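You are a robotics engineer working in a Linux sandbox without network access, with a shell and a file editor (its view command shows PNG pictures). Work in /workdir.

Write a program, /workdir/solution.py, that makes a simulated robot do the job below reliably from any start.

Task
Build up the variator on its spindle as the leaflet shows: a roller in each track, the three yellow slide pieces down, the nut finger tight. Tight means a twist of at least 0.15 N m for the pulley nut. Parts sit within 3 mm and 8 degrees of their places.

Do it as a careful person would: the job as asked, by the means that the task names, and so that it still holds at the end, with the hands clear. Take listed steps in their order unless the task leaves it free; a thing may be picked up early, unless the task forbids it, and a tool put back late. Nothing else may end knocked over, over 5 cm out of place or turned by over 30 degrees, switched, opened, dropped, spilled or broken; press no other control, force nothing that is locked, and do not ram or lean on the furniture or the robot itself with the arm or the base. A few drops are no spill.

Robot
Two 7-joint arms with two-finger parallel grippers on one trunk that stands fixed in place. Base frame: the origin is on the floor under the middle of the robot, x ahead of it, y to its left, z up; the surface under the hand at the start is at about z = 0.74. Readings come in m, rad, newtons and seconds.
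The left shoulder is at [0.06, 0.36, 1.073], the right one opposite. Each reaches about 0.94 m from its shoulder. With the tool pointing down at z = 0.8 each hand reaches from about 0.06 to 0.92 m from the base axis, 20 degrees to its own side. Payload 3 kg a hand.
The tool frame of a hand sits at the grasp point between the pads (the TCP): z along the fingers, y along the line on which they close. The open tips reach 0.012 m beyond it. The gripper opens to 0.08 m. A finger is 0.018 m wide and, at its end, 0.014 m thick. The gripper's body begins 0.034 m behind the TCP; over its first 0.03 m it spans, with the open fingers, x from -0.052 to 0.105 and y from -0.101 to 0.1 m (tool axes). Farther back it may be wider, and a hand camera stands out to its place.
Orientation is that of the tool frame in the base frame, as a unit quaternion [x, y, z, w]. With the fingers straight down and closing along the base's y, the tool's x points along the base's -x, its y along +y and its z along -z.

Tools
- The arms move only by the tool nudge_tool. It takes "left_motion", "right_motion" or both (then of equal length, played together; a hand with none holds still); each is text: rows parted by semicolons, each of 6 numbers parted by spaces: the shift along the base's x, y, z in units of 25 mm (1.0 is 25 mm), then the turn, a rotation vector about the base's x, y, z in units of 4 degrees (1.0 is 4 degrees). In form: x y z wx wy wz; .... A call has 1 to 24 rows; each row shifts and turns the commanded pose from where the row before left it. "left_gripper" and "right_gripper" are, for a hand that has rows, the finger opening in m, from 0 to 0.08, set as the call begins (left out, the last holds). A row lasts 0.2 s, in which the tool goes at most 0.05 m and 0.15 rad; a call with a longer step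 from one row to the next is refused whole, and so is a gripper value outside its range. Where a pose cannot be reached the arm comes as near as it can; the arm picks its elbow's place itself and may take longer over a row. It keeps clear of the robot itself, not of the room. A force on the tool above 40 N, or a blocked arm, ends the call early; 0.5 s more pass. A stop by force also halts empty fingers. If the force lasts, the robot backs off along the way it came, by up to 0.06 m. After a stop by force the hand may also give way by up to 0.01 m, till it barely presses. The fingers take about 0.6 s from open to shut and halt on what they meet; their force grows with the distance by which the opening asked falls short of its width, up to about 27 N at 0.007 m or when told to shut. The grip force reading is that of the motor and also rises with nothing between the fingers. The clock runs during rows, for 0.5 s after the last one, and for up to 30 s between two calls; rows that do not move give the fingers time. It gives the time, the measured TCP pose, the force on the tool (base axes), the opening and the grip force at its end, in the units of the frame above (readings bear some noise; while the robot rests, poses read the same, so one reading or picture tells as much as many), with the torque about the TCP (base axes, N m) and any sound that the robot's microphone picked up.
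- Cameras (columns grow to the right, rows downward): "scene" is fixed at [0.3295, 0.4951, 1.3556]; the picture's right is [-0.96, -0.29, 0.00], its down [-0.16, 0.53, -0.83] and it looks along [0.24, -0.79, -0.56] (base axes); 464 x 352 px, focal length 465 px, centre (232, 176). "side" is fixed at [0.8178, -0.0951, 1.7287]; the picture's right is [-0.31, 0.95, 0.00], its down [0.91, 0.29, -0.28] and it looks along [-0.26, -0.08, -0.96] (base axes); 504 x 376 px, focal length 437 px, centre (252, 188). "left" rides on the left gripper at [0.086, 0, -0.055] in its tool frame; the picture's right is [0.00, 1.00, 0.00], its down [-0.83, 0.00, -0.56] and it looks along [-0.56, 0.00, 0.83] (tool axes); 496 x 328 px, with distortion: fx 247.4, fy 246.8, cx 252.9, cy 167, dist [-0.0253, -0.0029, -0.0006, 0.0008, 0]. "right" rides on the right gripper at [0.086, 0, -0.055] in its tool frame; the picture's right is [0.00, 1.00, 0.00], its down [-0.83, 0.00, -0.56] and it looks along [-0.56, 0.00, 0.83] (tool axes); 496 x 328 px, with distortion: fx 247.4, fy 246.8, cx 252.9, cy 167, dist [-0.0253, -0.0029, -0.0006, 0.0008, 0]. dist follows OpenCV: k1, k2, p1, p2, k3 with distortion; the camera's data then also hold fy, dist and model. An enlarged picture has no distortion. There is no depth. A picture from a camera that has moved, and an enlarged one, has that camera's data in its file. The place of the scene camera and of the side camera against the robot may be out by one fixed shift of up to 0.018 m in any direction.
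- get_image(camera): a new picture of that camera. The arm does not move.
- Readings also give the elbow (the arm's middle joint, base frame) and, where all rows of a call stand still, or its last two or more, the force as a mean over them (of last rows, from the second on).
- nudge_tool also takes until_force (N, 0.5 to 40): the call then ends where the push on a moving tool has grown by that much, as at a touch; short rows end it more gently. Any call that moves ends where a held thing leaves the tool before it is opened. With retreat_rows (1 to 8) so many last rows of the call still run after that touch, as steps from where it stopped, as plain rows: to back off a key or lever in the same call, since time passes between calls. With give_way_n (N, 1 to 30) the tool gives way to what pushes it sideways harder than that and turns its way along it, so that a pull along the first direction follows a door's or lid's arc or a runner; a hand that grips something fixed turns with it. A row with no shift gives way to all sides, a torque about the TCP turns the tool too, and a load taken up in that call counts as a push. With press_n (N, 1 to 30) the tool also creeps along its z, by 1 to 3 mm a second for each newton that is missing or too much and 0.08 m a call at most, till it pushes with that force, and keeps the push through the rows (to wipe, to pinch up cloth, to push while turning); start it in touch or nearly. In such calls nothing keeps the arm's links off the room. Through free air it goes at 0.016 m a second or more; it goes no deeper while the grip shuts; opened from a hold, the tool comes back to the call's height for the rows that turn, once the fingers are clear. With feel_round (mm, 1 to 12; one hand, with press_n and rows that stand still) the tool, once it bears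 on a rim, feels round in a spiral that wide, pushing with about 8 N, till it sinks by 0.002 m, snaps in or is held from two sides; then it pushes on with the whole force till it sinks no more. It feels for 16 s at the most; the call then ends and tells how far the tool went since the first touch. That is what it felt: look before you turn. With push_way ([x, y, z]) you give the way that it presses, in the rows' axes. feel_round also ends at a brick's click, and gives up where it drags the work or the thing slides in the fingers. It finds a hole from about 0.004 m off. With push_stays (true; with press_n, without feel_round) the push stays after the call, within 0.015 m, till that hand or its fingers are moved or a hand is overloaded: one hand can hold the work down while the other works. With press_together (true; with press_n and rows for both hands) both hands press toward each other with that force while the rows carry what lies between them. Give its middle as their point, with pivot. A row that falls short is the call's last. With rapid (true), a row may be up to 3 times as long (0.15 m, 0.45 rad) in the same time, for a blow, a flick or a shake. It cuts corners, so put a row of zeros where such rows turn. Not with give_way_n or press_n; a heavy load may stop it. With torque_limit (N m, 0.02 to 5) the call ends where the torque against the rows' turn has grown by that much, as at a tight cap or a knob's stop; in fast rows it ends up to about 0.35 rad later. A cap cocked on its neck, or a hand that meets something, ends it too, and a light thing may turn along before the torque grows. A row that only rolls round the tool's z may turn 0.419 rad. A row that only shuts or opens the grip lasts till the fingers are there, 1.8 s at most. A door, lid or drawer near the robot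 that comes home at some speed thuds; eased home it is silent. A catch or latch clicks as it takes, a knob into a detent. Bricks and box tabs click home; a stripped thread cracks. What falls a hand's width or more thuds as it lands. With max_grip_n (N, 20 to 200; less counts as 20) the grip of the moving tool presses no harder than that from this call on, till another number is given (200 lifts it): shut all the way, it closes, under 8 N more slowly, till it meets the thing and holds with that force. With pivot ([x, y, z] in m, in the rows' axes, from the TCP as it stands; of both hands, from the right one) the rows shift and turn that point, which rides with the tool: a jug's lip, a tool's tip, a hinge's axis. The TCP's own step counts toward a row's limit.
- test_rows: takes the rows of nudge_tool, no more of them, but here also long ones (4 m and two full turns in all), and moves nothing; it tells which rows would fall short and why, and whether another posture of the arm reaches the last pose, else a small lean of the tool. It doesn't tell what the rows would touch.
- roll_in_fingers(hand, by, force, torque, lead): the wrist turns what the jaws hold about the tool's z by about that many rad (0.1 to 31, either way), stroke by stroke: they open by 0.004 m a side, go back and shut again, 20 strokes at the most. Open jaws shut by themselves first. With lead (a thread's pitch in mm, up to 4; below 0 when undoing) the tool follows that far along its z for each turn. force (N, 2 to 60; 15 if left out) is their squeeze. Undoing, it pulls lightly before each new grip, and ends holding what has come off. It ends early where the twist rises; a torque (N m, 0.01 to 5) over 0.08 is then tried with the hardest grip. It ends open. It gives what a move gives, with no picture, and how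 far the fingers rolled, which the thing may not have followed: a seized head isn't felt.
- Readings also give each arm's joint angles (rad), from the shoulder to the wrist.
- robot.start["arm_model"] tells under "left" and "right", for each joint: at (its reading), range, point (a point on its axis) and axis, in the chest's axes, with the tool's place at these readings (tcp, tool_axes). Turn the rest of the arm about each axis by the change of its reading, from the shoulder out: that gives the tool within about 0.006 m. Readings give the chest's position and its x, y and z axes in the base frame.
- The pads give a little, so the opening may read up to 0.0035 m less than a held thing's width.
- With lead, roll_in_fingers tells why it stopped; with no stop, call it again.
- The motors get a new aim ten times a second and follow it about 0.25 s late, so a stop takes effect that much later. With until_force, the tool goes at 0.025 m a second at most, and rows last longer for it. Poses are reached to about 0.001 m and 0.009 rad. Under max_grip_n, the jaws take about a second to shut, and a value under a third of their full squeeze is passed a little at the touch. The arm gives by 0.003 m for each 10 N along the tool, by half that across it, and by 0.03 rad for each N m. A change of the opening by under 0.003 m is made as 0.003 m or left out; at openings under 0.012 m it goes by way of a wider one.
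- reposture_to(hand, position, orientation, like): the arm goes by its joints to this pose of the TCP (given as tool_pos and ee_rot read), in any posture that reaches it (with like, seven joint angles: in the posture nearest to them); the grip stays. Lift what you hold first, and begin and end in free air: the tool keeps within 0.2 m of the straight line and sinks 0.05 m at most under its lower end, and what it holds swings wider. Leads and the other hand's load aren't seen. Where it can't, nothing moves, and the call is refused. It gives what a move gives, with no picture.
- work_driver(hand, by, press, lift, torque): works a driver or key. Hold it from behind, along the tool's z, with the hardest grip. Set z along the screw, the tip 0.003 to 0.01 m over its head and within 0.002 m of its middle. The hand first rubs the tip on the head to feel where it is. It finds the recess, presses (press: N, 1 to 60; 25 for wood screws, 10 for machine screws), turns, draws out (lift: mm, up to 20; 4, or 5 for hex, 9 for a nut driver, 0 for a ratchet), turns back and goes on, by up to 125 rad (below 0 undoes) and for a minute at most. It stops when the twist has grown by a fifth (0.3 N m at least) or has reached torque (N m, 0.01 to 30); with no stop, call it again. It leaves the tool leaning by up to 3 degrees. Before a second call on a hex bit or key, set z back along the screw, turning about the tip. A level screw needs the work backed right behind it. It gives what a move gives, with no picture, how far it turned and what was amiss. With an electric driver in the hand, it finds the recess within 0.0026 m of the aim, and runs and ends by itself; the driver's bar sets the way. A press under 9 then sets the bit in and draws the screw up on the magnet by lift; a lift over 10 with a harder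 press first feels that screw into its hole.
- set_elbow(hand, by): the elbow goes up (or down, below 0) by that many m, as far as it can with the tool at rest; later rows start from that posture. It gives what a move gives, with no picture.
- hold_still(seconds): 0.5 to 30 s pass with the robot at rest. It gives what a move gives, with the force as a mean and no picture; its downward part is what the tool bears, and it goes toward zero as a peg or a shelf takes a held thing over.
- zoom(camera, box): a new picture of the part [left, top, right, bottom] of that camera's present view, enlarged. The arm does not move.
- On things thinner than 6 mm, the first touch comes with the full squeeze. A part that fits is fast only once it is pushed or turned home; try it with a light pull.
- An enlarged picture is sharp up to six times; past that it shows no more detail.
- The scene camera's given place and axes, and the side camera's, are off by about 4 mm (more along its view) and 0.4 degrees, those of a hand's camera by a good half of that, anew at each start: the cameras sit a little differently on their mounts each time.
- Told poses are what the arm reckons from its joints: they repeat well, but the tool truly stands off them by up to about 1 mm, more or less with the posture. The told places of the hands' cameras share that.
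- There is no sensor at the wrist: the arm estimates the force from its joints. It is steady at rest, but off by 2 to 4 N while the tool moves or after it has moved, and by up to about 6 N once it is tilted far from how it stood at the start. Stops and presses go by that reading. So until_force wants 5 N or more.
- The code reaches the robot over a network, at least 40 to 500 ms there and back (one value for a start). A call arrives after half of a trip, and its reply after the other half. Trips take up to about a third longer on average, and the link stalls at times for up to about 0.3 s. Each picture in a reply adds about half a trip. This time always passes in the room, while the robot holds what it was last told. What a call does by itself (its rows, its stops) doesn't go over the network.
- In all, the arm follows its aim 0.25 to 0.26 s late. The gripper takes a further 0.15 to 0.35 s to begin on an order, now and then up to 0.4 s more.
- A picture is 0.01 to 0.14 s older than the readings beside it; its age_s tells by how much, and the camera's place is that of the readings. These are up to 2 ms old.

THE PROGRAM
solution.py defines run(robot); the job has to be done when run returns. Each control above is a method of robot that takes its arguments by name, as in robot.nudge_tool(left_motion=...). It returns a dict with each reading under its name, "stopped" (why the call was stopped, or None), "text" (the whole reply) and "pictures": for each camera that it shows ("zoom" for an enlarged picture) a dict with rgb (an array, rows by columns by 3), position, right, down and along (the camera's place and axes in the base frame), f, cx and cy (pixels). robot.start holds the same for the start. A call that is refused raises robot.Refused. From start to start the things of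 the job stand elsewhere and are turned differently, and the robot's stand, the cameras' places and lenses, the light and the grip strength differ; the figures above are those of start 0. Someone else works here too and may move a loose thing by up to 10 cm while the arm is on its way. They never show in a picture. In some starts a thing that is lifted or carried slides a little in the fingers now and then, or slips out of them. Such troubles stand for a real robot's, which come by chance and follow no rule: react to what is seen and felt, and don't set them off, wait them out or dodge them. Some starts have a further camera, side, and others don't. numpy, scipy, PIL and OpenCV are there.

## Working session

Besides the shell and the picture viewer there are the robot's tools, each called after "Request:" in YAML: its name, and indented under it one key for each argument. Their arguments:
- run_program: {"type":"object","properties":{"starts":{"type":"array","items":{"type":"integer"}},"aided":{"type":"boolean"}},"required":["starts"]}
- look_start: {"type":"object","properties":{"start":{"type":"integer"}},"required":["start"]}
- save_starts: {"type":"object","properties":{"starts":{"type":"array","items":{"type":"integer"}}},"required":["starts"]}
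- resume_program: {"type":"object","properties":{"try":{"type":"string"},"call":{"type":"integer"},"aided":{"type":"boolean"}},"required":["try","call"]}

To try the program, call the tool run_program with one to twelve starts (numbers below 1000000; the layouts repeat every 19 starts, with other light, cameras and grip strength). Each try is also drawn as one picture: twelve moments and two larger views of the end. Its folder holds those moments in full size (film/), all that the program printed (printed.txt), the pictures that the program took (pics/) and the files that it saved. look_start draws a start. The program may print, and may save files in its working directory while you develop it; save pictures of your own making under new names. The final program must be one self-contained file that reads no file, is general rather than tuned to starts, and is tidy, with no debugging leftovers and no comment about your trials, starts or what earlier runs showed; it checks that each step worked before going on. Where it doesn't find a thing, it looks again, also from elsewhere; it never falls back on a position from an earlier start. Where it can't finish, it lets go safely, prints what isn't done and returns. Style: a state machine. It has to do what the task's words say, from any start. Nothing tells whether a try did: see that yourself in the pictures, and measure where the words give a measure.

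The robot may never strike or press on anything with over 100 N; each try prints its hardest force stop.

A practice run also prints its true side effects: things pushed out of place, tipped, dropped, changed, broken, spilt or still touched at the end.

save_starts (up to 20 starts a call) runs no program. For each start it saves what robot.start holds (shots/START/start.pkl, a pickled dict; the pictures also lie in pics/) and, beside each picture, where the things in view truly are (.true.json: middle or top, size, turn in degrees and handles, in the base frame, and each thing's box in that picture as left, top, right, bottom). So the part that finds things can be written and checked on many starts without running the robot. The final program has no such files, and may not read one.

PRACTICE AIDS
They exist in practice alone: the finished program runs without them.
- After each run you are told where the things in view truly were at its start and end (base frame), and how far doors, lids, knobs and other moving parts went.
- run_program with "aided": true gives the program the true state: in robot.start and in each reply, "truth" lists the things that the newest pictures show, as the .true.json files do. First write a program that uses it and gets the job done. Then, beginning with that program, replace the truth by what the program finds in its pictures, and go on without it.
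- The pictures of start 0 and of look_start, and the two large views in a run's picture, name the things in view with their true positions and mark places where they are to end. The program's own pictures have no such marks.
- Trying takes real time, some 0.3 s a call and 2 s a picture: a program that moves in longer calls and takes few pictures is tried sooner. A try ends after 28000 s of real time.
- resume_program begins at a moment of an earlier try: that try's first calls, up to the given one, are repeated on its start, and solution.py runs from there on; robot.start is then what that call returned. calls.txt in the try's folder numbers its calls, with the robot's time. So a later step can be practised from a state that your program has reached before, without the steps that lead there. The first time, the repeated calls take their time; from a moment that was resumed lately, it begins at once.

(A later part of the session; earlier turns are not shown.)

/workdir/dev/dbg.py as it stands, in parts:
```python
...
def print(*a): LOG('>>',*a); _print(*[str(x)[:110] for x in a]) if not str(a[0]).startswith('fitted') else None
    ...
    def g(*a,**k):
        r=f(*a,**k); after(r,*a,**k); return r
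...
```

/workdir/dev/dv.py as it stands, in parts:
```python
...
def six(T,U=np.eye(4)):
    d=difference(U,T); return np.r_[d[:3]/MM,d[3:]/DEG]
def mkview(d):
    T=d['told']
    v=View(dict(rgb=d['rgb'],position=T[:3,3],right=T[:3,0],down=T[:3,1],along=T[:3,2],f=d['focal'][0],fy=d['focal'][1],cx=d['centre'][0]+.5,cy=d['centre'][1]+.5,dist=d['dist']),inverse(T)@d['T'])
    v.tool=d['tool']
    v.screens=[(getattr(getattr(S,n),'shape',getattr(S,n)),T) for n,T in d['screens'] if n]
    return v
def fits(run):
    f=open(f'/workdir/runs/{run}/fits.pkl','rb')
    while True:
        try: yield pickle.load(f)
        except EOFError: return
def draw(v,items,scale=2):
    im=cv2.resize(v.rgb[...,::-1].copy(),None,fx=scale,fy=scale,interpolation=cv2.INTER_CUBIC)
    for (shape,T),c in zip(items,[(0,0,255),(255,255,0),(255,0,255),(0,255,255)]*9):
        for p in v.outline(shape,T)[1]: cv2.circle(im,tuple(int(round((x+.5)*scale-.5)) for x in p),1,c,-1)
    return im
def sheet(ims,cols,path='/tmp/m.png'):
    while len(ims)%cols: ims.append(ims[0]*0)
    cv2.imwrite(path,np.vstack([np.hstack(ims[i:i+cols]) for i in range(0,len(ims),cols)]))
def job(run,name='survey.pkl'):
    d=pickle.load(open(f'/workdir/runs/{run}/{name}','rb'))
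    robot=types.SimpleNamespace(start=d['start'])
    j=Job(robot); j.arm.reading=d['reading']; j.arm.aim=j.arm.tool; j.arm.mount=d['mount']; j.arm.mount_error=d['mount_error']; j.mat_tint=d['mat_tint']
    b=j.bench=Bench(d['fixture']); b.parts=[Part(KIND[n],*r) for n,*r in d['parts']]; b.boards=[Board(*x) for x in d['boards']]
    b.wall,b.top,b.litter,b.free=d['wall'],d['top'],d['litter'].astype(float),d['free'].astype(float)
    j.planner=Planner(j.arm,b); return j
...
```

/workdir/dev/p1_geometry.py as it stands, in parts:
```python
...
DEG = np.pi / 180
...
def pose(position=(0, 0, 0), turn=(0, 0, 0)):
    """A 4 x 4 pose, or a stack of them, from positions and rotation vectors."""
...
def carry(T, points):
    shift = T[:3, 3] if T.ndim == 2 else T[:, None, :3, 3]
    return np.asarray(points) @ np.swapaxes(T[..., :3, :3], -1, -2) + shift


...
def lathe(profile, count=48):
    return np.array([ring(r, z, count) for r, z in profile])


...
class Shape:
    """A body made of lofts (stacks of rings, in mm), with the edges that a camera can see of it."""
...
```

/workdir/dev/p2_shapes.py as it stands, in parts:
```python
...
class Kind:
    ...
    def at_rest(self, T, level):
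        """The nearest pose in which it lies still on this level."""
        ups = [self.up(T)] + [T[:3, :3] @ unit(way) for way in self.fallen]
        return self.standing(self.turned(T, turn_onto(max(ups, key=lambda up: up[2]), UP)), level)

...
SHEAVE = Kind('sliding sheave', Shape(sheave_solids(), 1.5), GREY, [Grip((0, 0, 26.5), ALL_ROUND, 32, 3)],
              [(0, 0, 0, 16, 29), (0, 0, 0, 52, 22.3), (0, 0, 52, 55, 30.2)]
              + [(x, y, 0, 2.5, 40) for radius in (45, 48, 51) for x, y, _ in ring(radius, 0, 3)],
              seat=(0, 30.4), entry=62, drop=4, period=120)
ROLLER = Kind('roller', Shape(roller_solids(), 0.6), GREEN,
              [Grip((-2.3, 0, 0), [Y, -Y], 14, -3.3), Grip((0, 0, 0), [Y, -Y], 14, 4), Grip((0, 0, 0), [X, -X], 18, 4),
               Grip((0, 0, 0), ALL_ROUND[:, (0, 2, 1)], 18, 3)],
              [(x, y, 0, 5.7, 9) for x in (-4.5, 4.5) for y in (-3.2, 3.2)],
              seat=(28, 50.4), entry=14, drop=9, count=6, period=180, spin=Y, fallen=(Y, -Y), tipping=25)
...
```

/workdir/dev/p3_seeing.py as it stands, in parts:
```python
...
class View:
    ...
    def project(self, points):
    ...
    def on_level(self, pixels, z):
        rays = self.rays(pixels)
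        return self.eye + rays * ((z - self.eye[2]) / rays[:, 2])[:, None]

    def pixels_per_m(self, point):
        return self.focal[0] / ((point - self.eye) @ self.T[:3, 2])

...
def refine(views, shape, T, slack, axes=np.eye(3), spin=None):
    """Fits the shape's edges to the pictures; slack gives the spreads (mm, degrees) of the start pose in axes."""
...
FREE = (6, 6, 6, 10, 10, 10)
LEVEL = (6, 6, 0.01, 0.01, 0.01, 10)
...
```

Request:
run_program:
  starts: [0,1]

```text
start 0: the program ran to its end; ended at 529 s after 353 calls; force stops 0; side effects: none; picture: runs/020_start0/film.png
truly, at the start (base frame, m): pulley boss middle [0.536, -0.164, 0.755], turned -128.0 degrees; sliding sheave middle [0.694, -0.342, 0.76], turned -125.0 degrees; roller weight middle [0.762, -0.122, 0.749], turned -148.0 degrees; roller weight middle [0.757, -0.016, 0.749], turned -145.0 degrees; roller weight middle [0.832, 0.016, 0.749], turned 113.0 degrees; roller weight middle [0.509, -0.063, 0.749], turned -89.0 degrees; roller weight middle [0.488, 0.022, 0.749], turned 47.0 degrees; roller weight middle [0.712, -0.143, 0.749], turned -82.0 degrees; ramp plate middle [0.512, -0.415, 0.753], turned 12.0 degrees; slide piece middle [0.561, -0.083, 0.748], turned 138.0 degrees; slide piece middle [0.447, -0.186, 0.748], turned -133.0 degrees; slide piece middle [0.54, 0.039, 0.748], turned 37.0 degrees; pulley washer middle [0.771, -0.163, 0.747], turned -85.0 degrees; pulley nut middle [0.549, -0.223, 0.747], turned -29.0 degrees; steel plate middle [0.49, 0.117, 0.751], turned -90.0 degrees; release bearing middle [0.49, 0.227, 0.745], turned -90.0 degrees
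truly, at the end (base frame, m): pulley boss middle [0.633, -0.185, 0.785], turned -94.0 degrees; sliding sheave middle [0.633, -0.185, 0.79], turned -90.0 degrees; roller weight middle [0.609, -0.17, 0.79], turned 150.0 degrees; roller weight middle [0.609, -0.199, 0.79], turned -150.0 degrees; roller weight middle [0.832, 0.016, 0.749], turned 113.0 degrees; roller weight middle [0.634, -0.157, 0.79], turned -90.0 degrees; roller weight middle [0.658, -0.171, 0.79], turned 30.0 degrees; roller weight middle [0.633, -0.213, 0.79], turned 88.0 degrees; ramp plate middle [0.512, -0.415, 0.753], turned 12.0 degrees; slide piece middle [0.561, -0.083, 0.748], turned 138.0 degrees; slide piece middle [0.447, -0.186, 0.748], turned -133.0 degrees; slide piece middle [0.54, 0.039, 0.748], turned 37.0 degrees; pulley washer middle [0.771, -0.163, 0.747], turned -85.0 degrees; pulley nut middle [0.549, -0.223, 0.747], turned -29.0 degrees; leaflet middle [0.904, -0.232, 0.873], turned -90.0 degrees; steel plate middle [0.615, 0.117, 0.751], turned -90.0 degrees
check: the roller does not sit right
fit: the hand ended 6 mm from its aim
set the roller aside
fit: the part left the fingers
fit: the hand ended 6 mm from its aim
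set the roller aside
check: the roller does not sit right
take: the roller is not between the fingers
take: the roller is not between the fingers
fit: the hand ended 5 mm from its aim
set the roller aside
the roller cannot be taken
not fitted: roller, ramp plate, slide piece, washer, nut

start 1: the program ran to its end; ended at 1252 s after 1094 calls; force stops 0; side effects: none; picture: runs/020_start1/film.png
truly, at the start (base frame, m): pulley boss middle [0.56, -0.129, 0.755], turned 164.0 degrees; sliding sheave middle [0.736, -0.396, 0.76], turned 99.0 degrees; roller weight middle [0.549, -0.3, 0.749], turned 146.0 degrees; roller weight middle [0.856, -0.445, 0.749], turned 58.0 degrees; roller weight middle [0.865, -0.221, 0.749], turned 33.0 degrees; roller weight middle [0.619, -0.183, 0.749], turned -141.0 degrees; roller weight middle [0.55, -0.224, 0.749], turned 158.0 degrees; roller weight middle [0.834, -0.173, 0.749], turned 100.0 degrees; ramp plate middle [0.551, -0.407, 0.757], turned -122.0 degrees; slide piece middle [0.616, -0.297, 0.748], turned 12.0 degrees; slide piece middle [0.738, -0.29, 0.748], turned -52.0 degrees; slide piece middle [0.603, -0.218, 0.748], turned 167.0 degrees; pulley washer middle [0.765, -0.155, 0.741], turned -71.0 degrees; pulley nut middle [0.854, -0.321, 0.747], turned -42.0 degrees; steel plate middle [0.54, 0.067, 0.751], turned -90.0 degrees; release bearing middle [0.54, 0.177, 0.745], turned -90.0 degrees
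truly, at the end (base frame, m): pulley boss middle [0.683, -0.235, 0.785], turned 61.0 degrees; sliding sheave middle [0.684, -0.235, 0.79], turned -90.0 degrees; roller weight middle [0.684, -0.262, 0.79], turned 90.0 degrees; roller weight middle [0.856, -0.445, 0.749], turned 58.0 degrees; roller weight middle [0.707, -0.22, 0.79], turned 30.0 degrees; roller weight middle [0.708, -0.249, 0.79], turned -33.0 degrees; roller weight middle [0.659, -0.22, 0.79], turned 150.0 degrees; roller weight middle [0.66, -0.249, 0.79], turned 30.0 degrees; ramp plate middle [0.551, -0.407, 0.757], turned -122.0 degrees; slide piece middle [0.616, -0.297, 0.748], turned 12.0 degrees; slide piece middle [0.644, -0.446, 0.748], turned -59.0 degrees; slide piece middle [0.603, -0.218, 0.748], turned 167.0 degrees; pulley washer middle [0.765, -0.155, 0.741], turned -71.0 degrees; pulley nut middle [0.854, -0.321, 0.747], turned -42.0 degrees; steel plate middle [0.665, 0.067, 0.751], turned -90.0 degrees; leaflet middle [1.006, -0.29, 0.873], turned -91.0 degrees
take: the roller is not between the fingers
set the slide piece aside
check: the roller does not sit right
fit: the roller sits 3.1 mm and 2 degrees off in the fingers
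set the roller aside
check: the roller does not sit right
approach: there is no clear way for the hand
take: the roller is not between the fingers
approach: the roller is not where it was
approach: there is no clear way for the hand
take: the roller is not between the fingers
take: the fingers shut to 0.0 mm on the roller
approach: there is no clear way for the hand
take: the fingers shut to 0.0 mm on the roller
approach: there is no clear way for the hand
approach: there is no clear way for the hand
approach: there is no clear way for the hand
approach: there is no clear way for the hand
take: the roller is not between the fingers
take: the fingers shut to 0.0 mm on the roller
approach: there is no clear way for the hand
approach: there is no clear way for the hand
approach: there is no clear way for the hand
take: the roller is not between the fingers
approach: there is no clear way for the hand
take: the fingers shut to 0.0 mm on the roller
approach: there is no clear way for the hand
approach: there is no clear way for the hand
take: the fingers shut to 0.0 mm on the roller
approach: there is no clear way for the hand
approach: there is no clear way for the hand
approach: there is no clear way for the hand
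take: the roller is not between the fingers
approach: the roller is not where it was
approach: there is no clear way for the hand
approach: there is no clear way for the hand
approach: there is no clear way for the hand
take: the roller is not between the fingers
approach: there is no clear way for the hand
approach: there is no clear way for the hand
approach: there is no clear way for the hand
take: the fingers shut to 0.0 mm on the roller
not fitted: roller, ramp plate, slide piece, washer, nut
```

```bash
cd /workdir; ls runs/020_start0 runs/020_start1; grep -n "hand ended" runs/020_start0/log.txt; t=$(grep "hand ended" runs/020_start0/log.txt | head -1 | awk '{print $1}'); awk -v t=$t '$1>t-14 && $1<t+3' runs/020_start0/trace.txt | cut -c1-260
```

```text
runs/020_start0:
calls.txt
end.pkl
film
film.png
fits.pkl
log.txt
pics
printed.txt
solution.py
survey.pkl
trace.txt

runs/020_start1:
calls.txt
end.pkl
film
film.png
fits.pkl
log.txt
pics
printed.txt
solution.py
survey.pkl
trace.txt
66:   206   40 >> fit: the hand ended 6 mm from its aim
99:   319   47 >> fit: the hand ended 6 mm from its aim
153:   468   71 >> fit: the hand ended 5 mm from its aim
 193.1 r nudge tool [754.7 -17.1 766.6] yaw 35 aim-tool [ 0.1  0.4  0.3 -0.   0.3  0.1] F [-1.1  1.5  0.4] gap 13.0 q [0.46, 1.16, -0.01, 1.01, 0.01, 0.96, -0.15] ['right_gripper'] 
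 195.2 r nudge tool [754.3 -16.9 796.7] yaw 35 aim-tool [ 0.5  0.2  0.2 -0.   0.3  0.1] F [-1.1  1.1 -0.1] gap 13.0 q [0.46, 1.1, -0.0, 1.05, 0.01, 0.99, -0.15] [] 
 197.7 r repos tool [ 654.5 -172.4  856.8] yaw 30 aim-tool [ 0.3  0.2 -0.4 -0.2 -0.2 -0.2] F [-0.7  0.9 -0.8] gap 13.0 q [0.3, 0.52, 0.0, 1.94, 0.0, 0.69, -0.22] [] 
 199.3 r nudge tool [ 655.  -172.1  841.6] yaw 30 aim-tool [-0.2 -0.1 -0.2 -0.2 -0.2 -0.2] F [-1.6  1.6 -0.7] gap 13.0 q [0.3, 0.55, 0.0, 1.93, 0.0, 0.66, -0.22] ['until_force'] 
 201.9 r nudge tool [ 655.  -172.1  841.6] yaw 30 aim-tool [-0.3 -0.2 -0.2 -0.1 -0.1 -0.1] F [-1.4  1.5 -0.5] gap 13.0 q [0.3, 0.55, 0.0, 1.93, 0.0, 0.66, -0.22] [] 
 203.7 r nudge tool [ 655.6 -172.   824.9] yaw 30 aim-tool [-0.9 -0.3 -1.8  0.   0.  -0.1] F [-1.1  2.1  3.7] gap 13.0 q [0.3, 0.58, 0.0, 1.93, 0.0, 0.63, -0.22] ['until_force'] 
 204.6 r nudge tool [ 655.3 -172.2  824.8] yaw 30 aim-tool [-1.2 -0.3 -2.9 -0.1  0.  -0.1] F [-0.6  1.3  5.1] gap 13.0 q [0.3, 0.58, 0.0, 1.93, 0.0, 0.63, -0.22] [] 
 205.5 r nudge tool [ 655.1 -172.1  824.8] yaw 30 aim-tool [-1.5 -0.4 -4.1 -0.2  0.2 -0.1] F [0.2 1.2 8. ] gap 13.0 q [0.3, 0.58, 0.0, 1.93, 0.0, 0.62, -0.22] [] 
 206.4 r nudge tool [ 655.  -172.1  824.8] yaw 30 aim-tool [-1.7 -0.6 -5.3 -0.3  0.4 -0.2] F [ 0.1  1.1 10.2] gap 13.0 q [0.3, 0.58, 0.0, 1.94, 0.0, 0.62, -0.22] [] 
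 208.5 r nudge tool [ 653.  -173.1  848.9] yaw 30 aim-tool [ 0.3  0.4  0.6 -0.2 -0.1 -0.2] F [-1.3  0.3 -1.4] gap 13.0 q [0.3, 0.52, 0.0, 1.94, 0.0, 0.67, -0.22] [] 
```

```bash
cd /workdir; grep -v "looks" runs/020_start1/log.txt | cut -c1-420 | sed -n 1,125p
```

```text
    32    4 calibrated [-0.6 -0.6 -0.7 -0.1 -0.1  0.2] [ 683.3 -234.8  739.1    0.     0.    -0.1] [15.7 18.7]
    57   25 survey [] [('ramp ', 551, -408, 756, 28, 0), ('slidi', 736, -396, 759, 9, 0), ('rolle', 620, -183, 748, 39, 0), ('rolle', 550, -224, 748, 158, 0), ('rolle', 549, -301, 748, 145, 0), ('slide', 739, -290, 747, -51, 0), ('slide', 616, -297, 747, 12, 0), ('slide', 603, -218, 747, 166, 0), ('washe', 663, 29, 752, 0, 31), ('boss', 560, -129, 754, 0, 0), ('rolle', 857, -446, 748, 58, 0), ('rolle', 866, -221, 748
    57   25 choose approach ('boss', 1, 'direct', [560.0, -129.0, 771.0], 'yaw', 48, 'lean', 0)
    67   26 approach take [ 560.  -129.2  741.     0.1   -0.2   -0. ] False ('boss', 0, 'direct', [560.0, -129.0, 773.0], 'yaw', 117, 'lean', 0)
    72   26   in hand True 0.72 [-0.8  0.6  0.4 -0.3 -0.4  0. ]
    76   26 taken 20.9
    80   26   in hand True 0.69 [-0.9  0.1  0.5 -0.1 -0.3  0. ]
    95   26   let go at [-0.3  0.4 -3.   0.1 -0.1  0. ]
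    95   27   sits boss True [-0.1  0.3  1.   0.  -0.2 -0. ] -0.0
    95   27 >> fitted the boss
    95   27 choose approach ('roller', 84, 'fetch', [620.0, -183.0, 758.0], 'yaw', -51, 'lean', 0)
   103   28 approach take [ 619.3 -182.4  750.9   -0.3    0.    39. ] False ('roller', 80, 'fetch', [619.0, -182.0, 761.0], 'yaw', -51, 'lean', 5)
   114   28   in hand False 0.14 [0. 0. 0. 0. 0. 0.]
   114   28 >> take: the roller is not between the fingers
   141   49 survey [] [('slidi', 736, -396, 759, 9, 0), ('ramp ', 550, -407, 756, 28, 0), ('rolle', 577, -95, 748, 174, 0), ('rolle', 550, -224, 748, 158, 0), ('rolle', 549, -301, 748, 145, 0), ('slide', 739, -290, 747, -51, 0), ('slide', 603, -218, 747, 166, 0), ('slide', 616, -297, 747, 12, 0), ('washe', 766, -155, 741, 0, 0), ('rolle', 857, -447, 748, 58, 0), ('rolle', 866, -222, 748, 33, 0), ('rolle', 835, -173, 
   141   49 choose approach ('slide piece', 58, 'fetch', [739.0, -291.0, 760.0], 'yaw', 129, 'lean', 0)
   150   50 approach take [ 737.8 -289.1  739.1    0.    -0.   -52.5] True ('slide piece', 61, 'fetch', [738.0, -289.0, 760.0], 'yaw', 127, 'lean', 0)
   157   50   in hand True 0.77 [ 0.9  0.2 -2.1  0.2  0.8 -0.7]
   160   50 taken 15.5
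   160   51   in hand True 0.76 [-0.1  0.2 -1.1  0.5  0.1 -0.1]
   174   51   let go at [-0.9  0.1 -2.9 -0.2 -0.6 -0. ]
   174   51 >> set the slide piece aside
   174   51 choose approach ('sliding sheave', 1, 'direct', [736.0, -396.0, 775.0], 'yaw', 144, 'lean', 0)
   176   54 approach take [ 736.2 -395.8  739.1    0.     0.     9.1] True ('sliding sheave', 0, 'direct', [736.0, -396.0, 775.0], 'yaw', 144, 'lean', 0)
   185   55   in hand True 0.59 [-0.3 -0.1 -0.6  0.   0.1  0. ]
   189   55 taken 30.6
   198   57   in hand True 0.54 [-0.4  0.  -0.3  0.1  0.1 -0. ]
   209   57   let go at [-0.2  0.6 -3.6  0.1  0.2  0. ]
   209   61   sits sliding sheave True [ 0.5  0.3 -0.2  0.1  0.1  0. ] -0.0
   209   61 >> fitted the sliding sheave
   209   61 choose approach ('roller', 1, 'direct', [574.0, -95.0, 764.0], 'yaw', -6, 'lean', 0)
   219   62 approach take [576.2 -95.1 750.2   0.    0.2 174.1] False ('roller', 3, 'direct', [574.0, -95.0, 766.0], 'yaw', 174, 'lean', 0)
   227   62   in hand True 0.82 [-0.2  0.3 -0.2  0.1  0.  -0.1]
   231   62 taken 13.0
   236   62   in hand True 0.76 [-0.4  0.1  0.  -0.6 -0.  -0.2]
   236   63   sheave 0.57 [   0.5   -0.1 -179.9]
   248   63   let go at [-0.7 -0.6  7.4  0.2 -0.1  0.1]
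   248   63   sits roller True [ 0.4 -0.2  2.7  0.  -0.  -0. ] 0.0
   248   63 >> fitted the roller
   248   64 choose approach ('roller', 4, 'direct', [549.0, -224.0, 764.0], 'yaw', 158, 'lean', 10)
   255   64 approach take [ 549.6 -223.8  750.     0.     0.1  157.7] False ('roller', 3, 'direct', [552.0, -225.0, 766.0], 'yaw', -22, 'lean', 0)
   266   65   in hand True 0.82 [ 0.  -0.3 -0.4 -0.   0.  -0.4]
   269   65 taken 13.0
   274   65   in hand True 0.78 [-0.6  0.1 -0.3 -0.6 -0.  -0.6]
   274   66   sheave 0.53 [   0.5    0.2 -180. ]
   284   66   let go at [-0.3 -0.2  7.3 -0.1  0.   0. ]
   284   66   sits roller False [ 0.7 -0.4 -1.3  0.   0.   0. ] 3.3
   284   66 >> check: the roller does not sit right
   287   66 choose approach ('roller', 5, 'direct', [545.0, -298.0, 763.0], 'yaw', -35, 'lean', 10)
   292   67 approach take [ 549.2 -300.   749.5   -0.     0.2  145.4] False ('roller', 6, 'direct', [545.0, -297.0, 765.0], 'yaw', 145, 'lean', 10)
   304   67   in hand True 0.81 [-0.2  0.6 -0.9  0.1 -0.   0. ]
   307   67 taken 13.0
   311   67   in hand True 0.76 [-0.6  0.  -0.5  0.5  0.   0.2]
   311   68   sheave 0.58 [  0.2   0.3 179.9]
   320   68   let go at [-0.1 -0.4  8.1  0.2 -0.  -0. ]
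   320   69   sits roller True [ 0.  -0.3  2.7 -0.  -0.1  0. ] 0.0
   320   69 >> fitted the roller
   320   69 choose approach ('roller', 5, 'direct', [862.0, -224.0, 763.0], 'yaw', 33, 'lean', 10)
   326   69 approach take [ 865.4 -220.9  749.9   -0.1    0.1   34.3] False ('roller', 5, 'direct', [861.0, -224.0, 765.0], 'yaw', 34, 'lean', 10)
   334   70   in hand True 0.82 [ 0.6 -0.1 -0.3  0.4  0.   1.2]
   337   70 taken 13.0
   341   70   in hand True 0.79 [ 0.2 -0.  -0.1  0.3 -0.   0.8]
   341   71   sheave 0.57 [  0.5   0.3 179.8]
   352   71   let go at [-0.1 -0.2  7.4 -0.1  0.1  0.3]
   353   71   sits roller True [-0.8  0.2  2.2  0.2  0.1 -0. ] 0.0
   353   71 >> fitted the roller
   353   71 choose approach ('roller', 28, 'direct', [835.0, -171.0, 764.0], 'yaw', 100, 'lean', 0)
   359   72 approach take [ 834.5 -172.9  750.1    0.    -0.1  100. ] False ('roller', 19, 'direct', [834.0, -172.0, 766.0], 'yaw', 100, 'lean', 10)
   367   72   in hand True 0.8 [-0.3  0.6  0.2  0.2 -0.  -0.1]
   370   72 taken 13.0
   375   72   in hand True 0.61 [ 2.6 -0.1 -1.7 -0.4  0.   1.5]
   375   72 >> fit: the roller sits 3.1 mm and 2 degrees off in the fingers
   377   73   in hand True 0.67 [-0.4 -0.   1.1  1.2  0.  -0.2]
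   382   73   creep True [ 0.1  0.8  6.4 -0.1  0.1 -0.1] [-0.1  0.2  1.8]
   385   73   let go at [-0.2 -0.9  3.3 -0.  -0.7 -0. ]
   385   73 >> set the roller aside
   385   73 choose approach ('roller', 0, 'direct', [603.0, -106.0, 764.0], 'yaw', 89, 'lean', 0)
   390   74 approach take [ 603.7 -100.8  750.2   -0.1    0.1   90. ] False ('roller', 3, 'direct', [604.0, -99.0, 766.0], 'yaw', 90, 'lean', 0)
   397   74   in hand True 0.84 [-0.3  0.3 -0.3  0.2  0.   0. ]
   401   74 taken 13.0
   405   74   in hand True 0.76 [-0.4  0.1 -0.1 -0.2 -0.  -0.4]
   405   75   sheave 0.56 [  0.3   0.2 179.9]
   417   75   let go at [-0.2 -0.2  6.4  0.1 -0.  -0.2]
   417   75   sits roller False [-0.1 -0.1  0.2  0.   0.   0. ] 2.6
   417   75 >> check: the roller does not sit right
   420   75 choose approach ('roller', 38, 'direct', [855.0, -449.0, 764.0], 'yaw', 58, 'lean', 20)
   420   75 >> approach: there is no clear way for the hand
   439   92 survey [] [('ramp ', 551, -407, 756, 28, 0), ('rolle', 653, -250, 808, 32, 2), ('rolle', 658, -221, 793, 150, 0), ('slide', 644, -447, 747, -59, 0), ('slide', 616, -297, 747, 12, 0), ('slide', 603, -218, 747, 166, 0), ('washe', 664, 30, 751, 0, 32), ('rolle', 857, -446, 748, 58, 0), ('nut', 855, -322, 746, 48, 0)]
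   439   92 choose approach ('roller', 28, 'direct', [656.0, -249.0, 824.0], 'yaw', 32, 'lean', 20)
   448   93 approach take [ 655.2 -252.7  810.    -0.8   -0.2   29.9] False ('roller', 23, 'direct', [659.0, -250.0, 825.0], 'yaw', 30, 'lean', 10)
   456   93   in hand True 0.56 [ 6.2  2.   4.3 -0.6  0.   0.6]
   456   93 >> take: the roller is not between the fingers
   458   93 choose approach ('roller', 26, 'direct', [657.0, -251.0, 826.0], 'yaw', -150, 'lean', 1)
   464   94 >> approach: the roller is not where it was
   489  110 survey [] [('ramp ', 551, -407, 756, 28, 0), ('rolle', 655, -249, 804, 33, 2), ('rolle', 658, -221, 793, 150, 0), ('slide', 645, -447, 747, -59, 0), ('slide', 604, -218, 747, 166, 0), ('slide', 616, -297, 747, 12, 0), ('washe', 767, -155, 741, 0, 0), ('rolle', 857, -446, 748, 58, 0), ('nut', 856, -322, 746, 48, 0)]
   489  110 choose approach ('roller', 40, 'direct', [855.0, -449.0, 764.0], 'yaw', -122, 'lean', 20)
   489  110 >> approach: there is no clear way for the hand
   513  127 survey [] [('ramp ', 551, -407, 756, 28, 0), ('rolle', 653, -250, 810, 31, 1), ('rolle', 658, -221, 794, 150, 0), ('slide', 645, -447, 747, -59, 0), ('slide', 604, -218, 747, 166, 0), ('slide', 616, -297, 747, 12, 0), ('washe', 767, -155, 741, -1, 0), ('rolle', 857, -447, 748, 58, 0), ('nut', 856, -322, 746, 48, 0)]
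   513  127 choose approach ('roller', 18, 'direct', [653.0, -250.0, 826.0], 'yaw', 31, 'lean', 10)
   522  128 approach take [ 651.2 -252.7  809.     2.9    0.7   29.9] False ('roller', 24, 'direct', [650.0, -255.0, 825.0], 'yaw', 30, 'lean', 3)
   532  128   in hand True 0.48 [ 7.1 -2.5  0.8 -0.6 -0.  -3.1]
   532  128 >> take: the roller is not between the fingers
   535  129 choose approach ('roller', 25, 'direct', [658.0, -250.0, 823.0], 'yaw', 30, 'lean', 20)
   540  130 approach take [ 655.5 -251.5  809.5   -0.6   -0.2   29.1] False ('roller', 22, 'direct', [662.0, -248.0, 824.0], 'yaw', 29, 'lean', 20)
   548  130   in hand True 0.52 [2.6 0.1 2.5 0.1 0.  0.9]
   551  130 >> take: the fingers shut to 0.0 mm on the roller
   573  147 survey [] [('ramp ', 550, -408, 756, 28, 0), ('rolle', 656, -249, 799, 28, 3), ('rolle', 658, -221, 794, 150, 0), ('slide', 644, -447, 747, -59, 0), ('slide', 603, -218, 747, 166, 0), ('slide', 616, -297, 747, 11, 0), ('washe', 766, -155, 741, 0, 0), ('rolle', 857, -447, 748, 58, 0), ('nut', 856, -322, 746, -12, 0)]
   573  147 choose approach ('roller', 42, 'direct', [855.0, -449.0, 764.0], 'yaw', -122, 'lean', 20)
   573  147 >> approach: there is no clear way for the hand
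   597  165 survey [] [('ramp ', 550, -407, 756, 28, 0), ('rolle', 652, -250, 811, 31, 1), ('rolle', 658, -221, 793, 150, 0), ('slide', 644, -447, 747, -59, 0), ('slide', 603, -218, 747, 166, 0), ('slide', 616, -297, 747, 11, 0), ('washe', 766, -155, 741, -1, 0), ('rolle', 857, -446, 748, 58, 0), ('nut', 856, -322, 746, 48, 0)]
   597  165 choose approach ('roller', 15, 'direct', [654.0, -249.0, 827.0], 'yaw', 31, 'lean', 1)
   606  166 approach take [ 650.7 -253.5  807.1   -0.4   -0.1   29.2] False ('roller', 47, 'direct', [653.0, -252.0, 823.0], 'yaw', 29, 'lean', 20)
   616  166   in hand True 0.53 [ 1.6  0.7 -0.7  0.   0.   0.3]
   618  166 >> take: the fingers shut to 0.0 mm on the roller
   620  166 choose approach ('roller', 40, 'direct', [855.0, -449.0, 764.0], 'yaw', 58, 'lean', 20)
   620  166 >> approach: there is no clear way for the hand
   642  183 survey [] [('ramp ', 550, -407, 756, 28, 0), ('rolle', 656, -249, 799, 29, 3), ('rolle', 658, -221, 793, 150, 0), ('slide', 644, -447, 747, -59, 0), ('slide', 616, -297, 747, 12, 0), ('slide', 603, -218, 747, 166, 0), ('washe', 766, -155, 741, 0, 0), ('rolle', 857, -447, 748, 58, 0), ('nut', 855, -322, 746, 48, 0)]
   642  183 choose approach ('roller', 38, 'direct', [855.0, -449.0, 764.0], 'yaw', -122, 'lean', 20)
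   642  183 >> approach: there is no clear way for the hand
   665  199 survey [] [('ramp ', 550, -408, 756, 28, 0), ('rolle', 657, -249, 798, 29, 3), ('rolle', 658, -221, 793, 150, 0), ('slide', 644, -447, 747, -59, 0), ('slide', 603, -218, 747, 166, 0), ('slide', 616, -297, 747, 12, 0), ('washe', 766, -155, 741, 0, 0), ('rolle', 857, -446, 748, 58, 0), ('nut', 856, -322, 746, 48, 0)]
   665  200 choose approach ('roller', 39, 'direct', [855.0, -449.0, 764.0], 'yaw', -122, 'lean', 20)
   665  200 >> approach: there is no clear way for the hand
   685  214 survey [] [('ramp ', 550, -408, 757, 28, 0), ('rolle', 656, -249, 800, 28, 3), ('rolle', 658, -221, 794, 150, 0), ('slide', 644, -447, 747, -59, 0), ('slide', 616, -297, 747, 12, 0), ('slide', 603, -218, 747, 166, 0), ('washe', 662, 29, 752, 0, 33), ('rolle', 857, -447, 748, 58, 0), ('nut', 855, -322, 746, -12, 0)]
   685  215 choose approach ('roller', 37, 'direct', [855.0, -449.0, 764.0], 'yaw', -122, 'lean', 20)
   685  215 >> approach: there is no clear way for the hand
```

```bash
cd /workdir/dev && cat > o1.py <<'EOF'
from dv import *
ims=[]
for run,table in (('020_start0',0.7396),('020_start1',0.7391)):
    j=job(run); table=j.bench.table
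    n=0
    for t,name,T,score,ok,d in fits(run):
        if name=='roller' and ok and t>140 and t<420 and len(ims)<(6 if run[-1]=='0' else 12):
            v=mkview(d); z=T[2,3]
            dist=np.linalg.norm(T[:3,3]-v.eye)
            if dist>0.2: continue
            h=table+0.009 if z<0.77 else table+0.0504
            L=pose(v.on_level(v.project(T[:3,3]),h)[0]-T[:3,3])@ROLLER.at_rest(T,z-0.009)
            L[2,3]=h
            f=refine([v],ROLLER.shape,L,LEVEL,spin=Y)
            print(run,round(t),round(dist*1000),'free z',round((z-h)*1000,1),round(score,2),'level',round(f.score,2),round(v.pixels_per_m(T[:3,3])/1000,1))
            im=draw(v,[(ROLLER.shape,f.pose)],2); c=v.project(T[:3,3])*2
            x,y=int(np.clip(c[0]-170,0,992-340)),int(np.clip(c[1]-170,0,656-340))
            ims.append(im[y:y+340,x:x+340])
sheet(ims,4)
EOF
python3 o1.py
```

```text
020_start0 174 138 free z 2.1 0.69 level 0.63 8.1
020_start0 179 156 free z 2.0 0.74 level 0.55 7.9
020_start0 220 157 free z 2.1 0.76 level 0.59 7.8
020_start0 253 161 free z 2.4 0.83 level 0.6 8.9
020_start0 256 154 free z 1.8 0.75 level 0.59 7.9
020_start0 289 138 free z 2.3 0.71 level 0.6 5.7
020_start1 215 158 free z 2.0 0.73 level 0.55 7.8
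020_start1 248 162 free z 2.7 0.78 level 0.52 8.8
020_start1 252 164 free z 2.2 0.75 level 0.59 7.9
020_start1 284 163 free z 2.0 0.45 level 0.4 8.8
020_start1 289 152 free z 2.0 0.77 level 0.52 7.7
020_start1 320 161 free z 2.7 0.73 level 0.48 8.9
```

View /tmp/m.png

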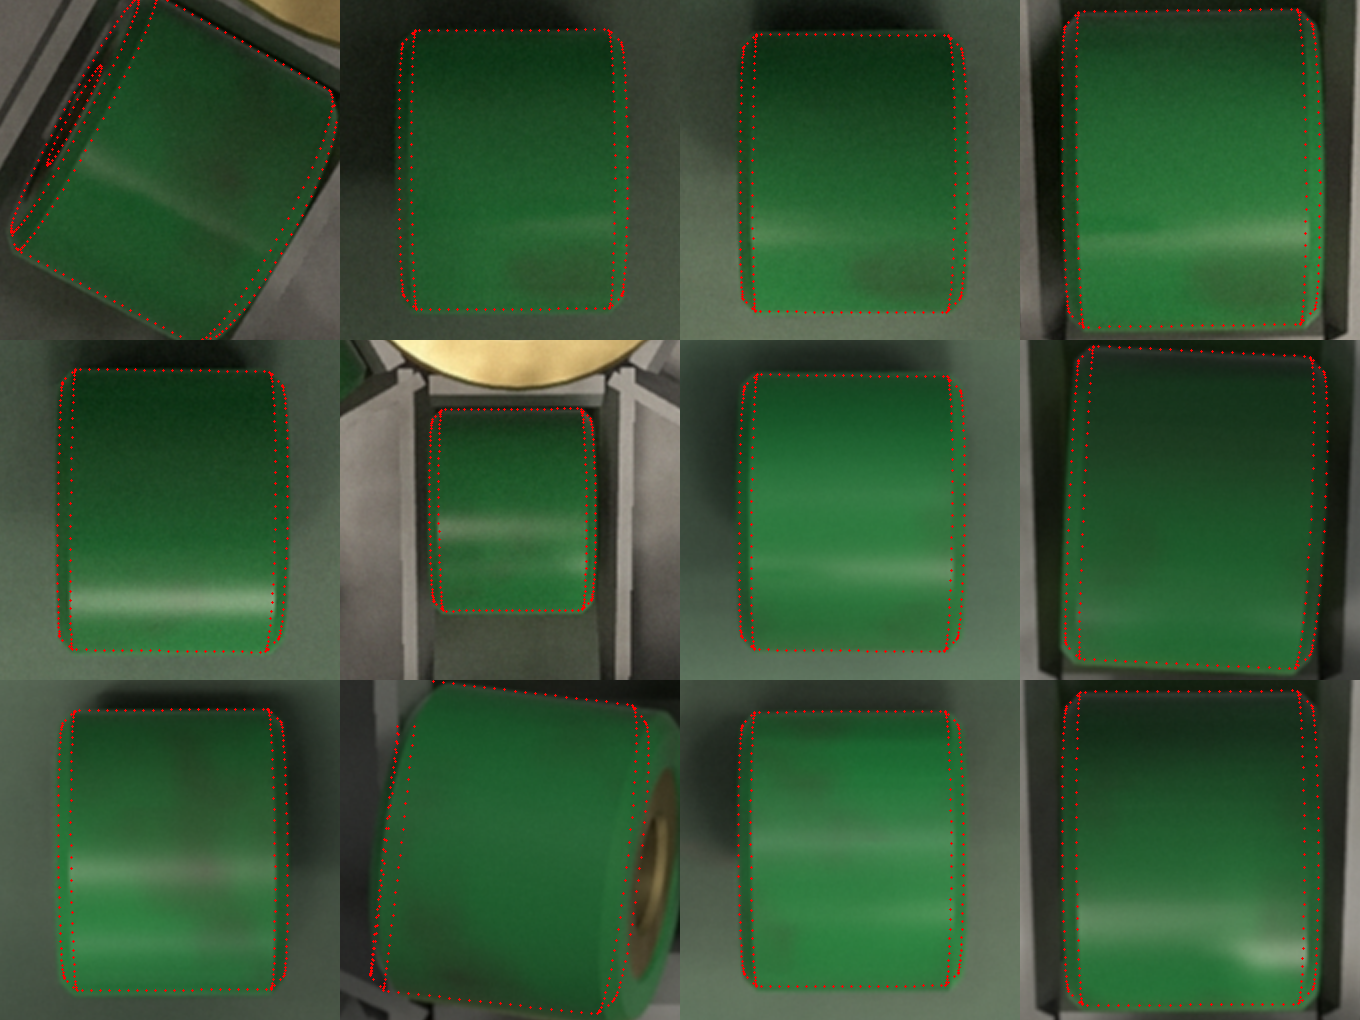

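```bash
cd /workdir/dev && cat > o2.py <<'EOF'
from dv import *
data=[];ims=[]
for run in ('020_start0','020_start1'):
    j=job(run); table=j.bench.table
    for t,name,T,score,ok,d in fits(run):
        if name=='roller' and ok and t>140 and t<420:
            v=mkview(d); z=T[2,3]
            dist=np.linalg.norm(T[:3,3]-v.eye)
            if dist>0.2: continue
            if score<0.6:
                print(run,t,score,six(T)); ims.append(draw(v,[(ROLLER.shape,T),(SHEAVE.shape,[s for s in v.screens if s[0] is SHEAVE.shape][0][1])],1.3)); continue
            h=table+0.009 if z<0.77 else table+0.0504
            L=pose(v.on_level(v.project(T[:3,3]),h)[0]-T[:3,3])@ROLLER.at_rest(T,z-0.009); L[2,3]=h
            data.append((v,L))
print(len(data))
data=data[::2]
for r,w,c in [(9,7,.8),(9.15,7.1,.8),(9.15,7.2,.8),(9.2,7.15,.8),(9.1,7.15,.8),(9.15,7.15,.8),(9.15,7.15,1.0),(9.15,7.15,.65),(9.15,7.15,1.2)]:
    sh=Shape([carry(pose(turn=(90*DEG,0,0)),lathe([(3.5,-w),(r-c,-w),(r,c-w),(r,w-c),(r-c,w),(3.5,w),(3.5,-w)],40))],0.6)
    a=[refine([v],sh,L,LEVEL,spin=Y) for v,L in data]
    b=[refine([v],sh,f.pose,FREE,spin=Y) for (v,L),f in zip(data,a)]
    print(r,w,c,round(np.mean([f.score for f in a]),3),round(np.mean([f.score for f in b]),3),np.array([(g.pose[2,3]-f.pose[2,3])*1000 for f,g in zip(a,b)]))
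sheet(ims,2)
EOF
python3 o2.py
```

```text
020_start0 368.8 0.41448554120468856 [ 605.6 -171.6  803.8   -1.2   -4.7  151.4]
020_start0 373.1 0.5589043170237513 [ 601.9 -170.1  807.5   -1.    -3.1  145.5]
020_start1 284.4 0.4452429176887566 [ 658.8 -223.3  791.5   -0.8   -2.6  143.9]
19
9 7 0.8 0.561 0.741 [2.1 2.1 1.8 2.5 2.2 2.7 2.  2.1 1.5 2.8]
9.15 7.1 0.8 0.73 0.738 [ 0.   0.  -0.3  0.5  0.4  0.5  0.2  0.3 -0.5  0.6]
9.15 7.2 0.8 0.659 0.715 [ 0.2 -1.5 -1.6 -1.5 -0.4 -0.8 -1.1 -1.3 -1.9 -0.6]
9.2 7.15 0.8 0.706 0.736 [-0.8 -0.9 -1.2 -0.4 -0.3 -0.4 -0.6 -0.5 -1.4 -0.3]
9.1 7.15 0.8 0.709 0.721 [ 0.6 -0.5 -0.6 -0.3  0.4  0.2 -0.2 -0.5 -1.   0.2]
9.15 7.15 0.8 0.716 0.732 [-0.3 -0.6 -0.9 -0.4  0.  -0.1 -0.3 -0.7 -1.1  0. ]
9.15 7.15 1.0 0.641 0.662 [ 0.7 -0.1 -0.5  0.9  1.1  0.5  0.2  0.5 -0.6  0.9]
9.15 7.15 0.65 0.609 0.661 [ 0.5 -0.9 -1.2 -1.4 -0.9 -0.3 -1.  -1.2 -1.5 -0.2]
9.15 7.15 1.2 0.53 0.546 [ 0.5 -0.2 -0.5  0.6  2.2  0.5  0.1  0.3 -0.6  0.9]
```

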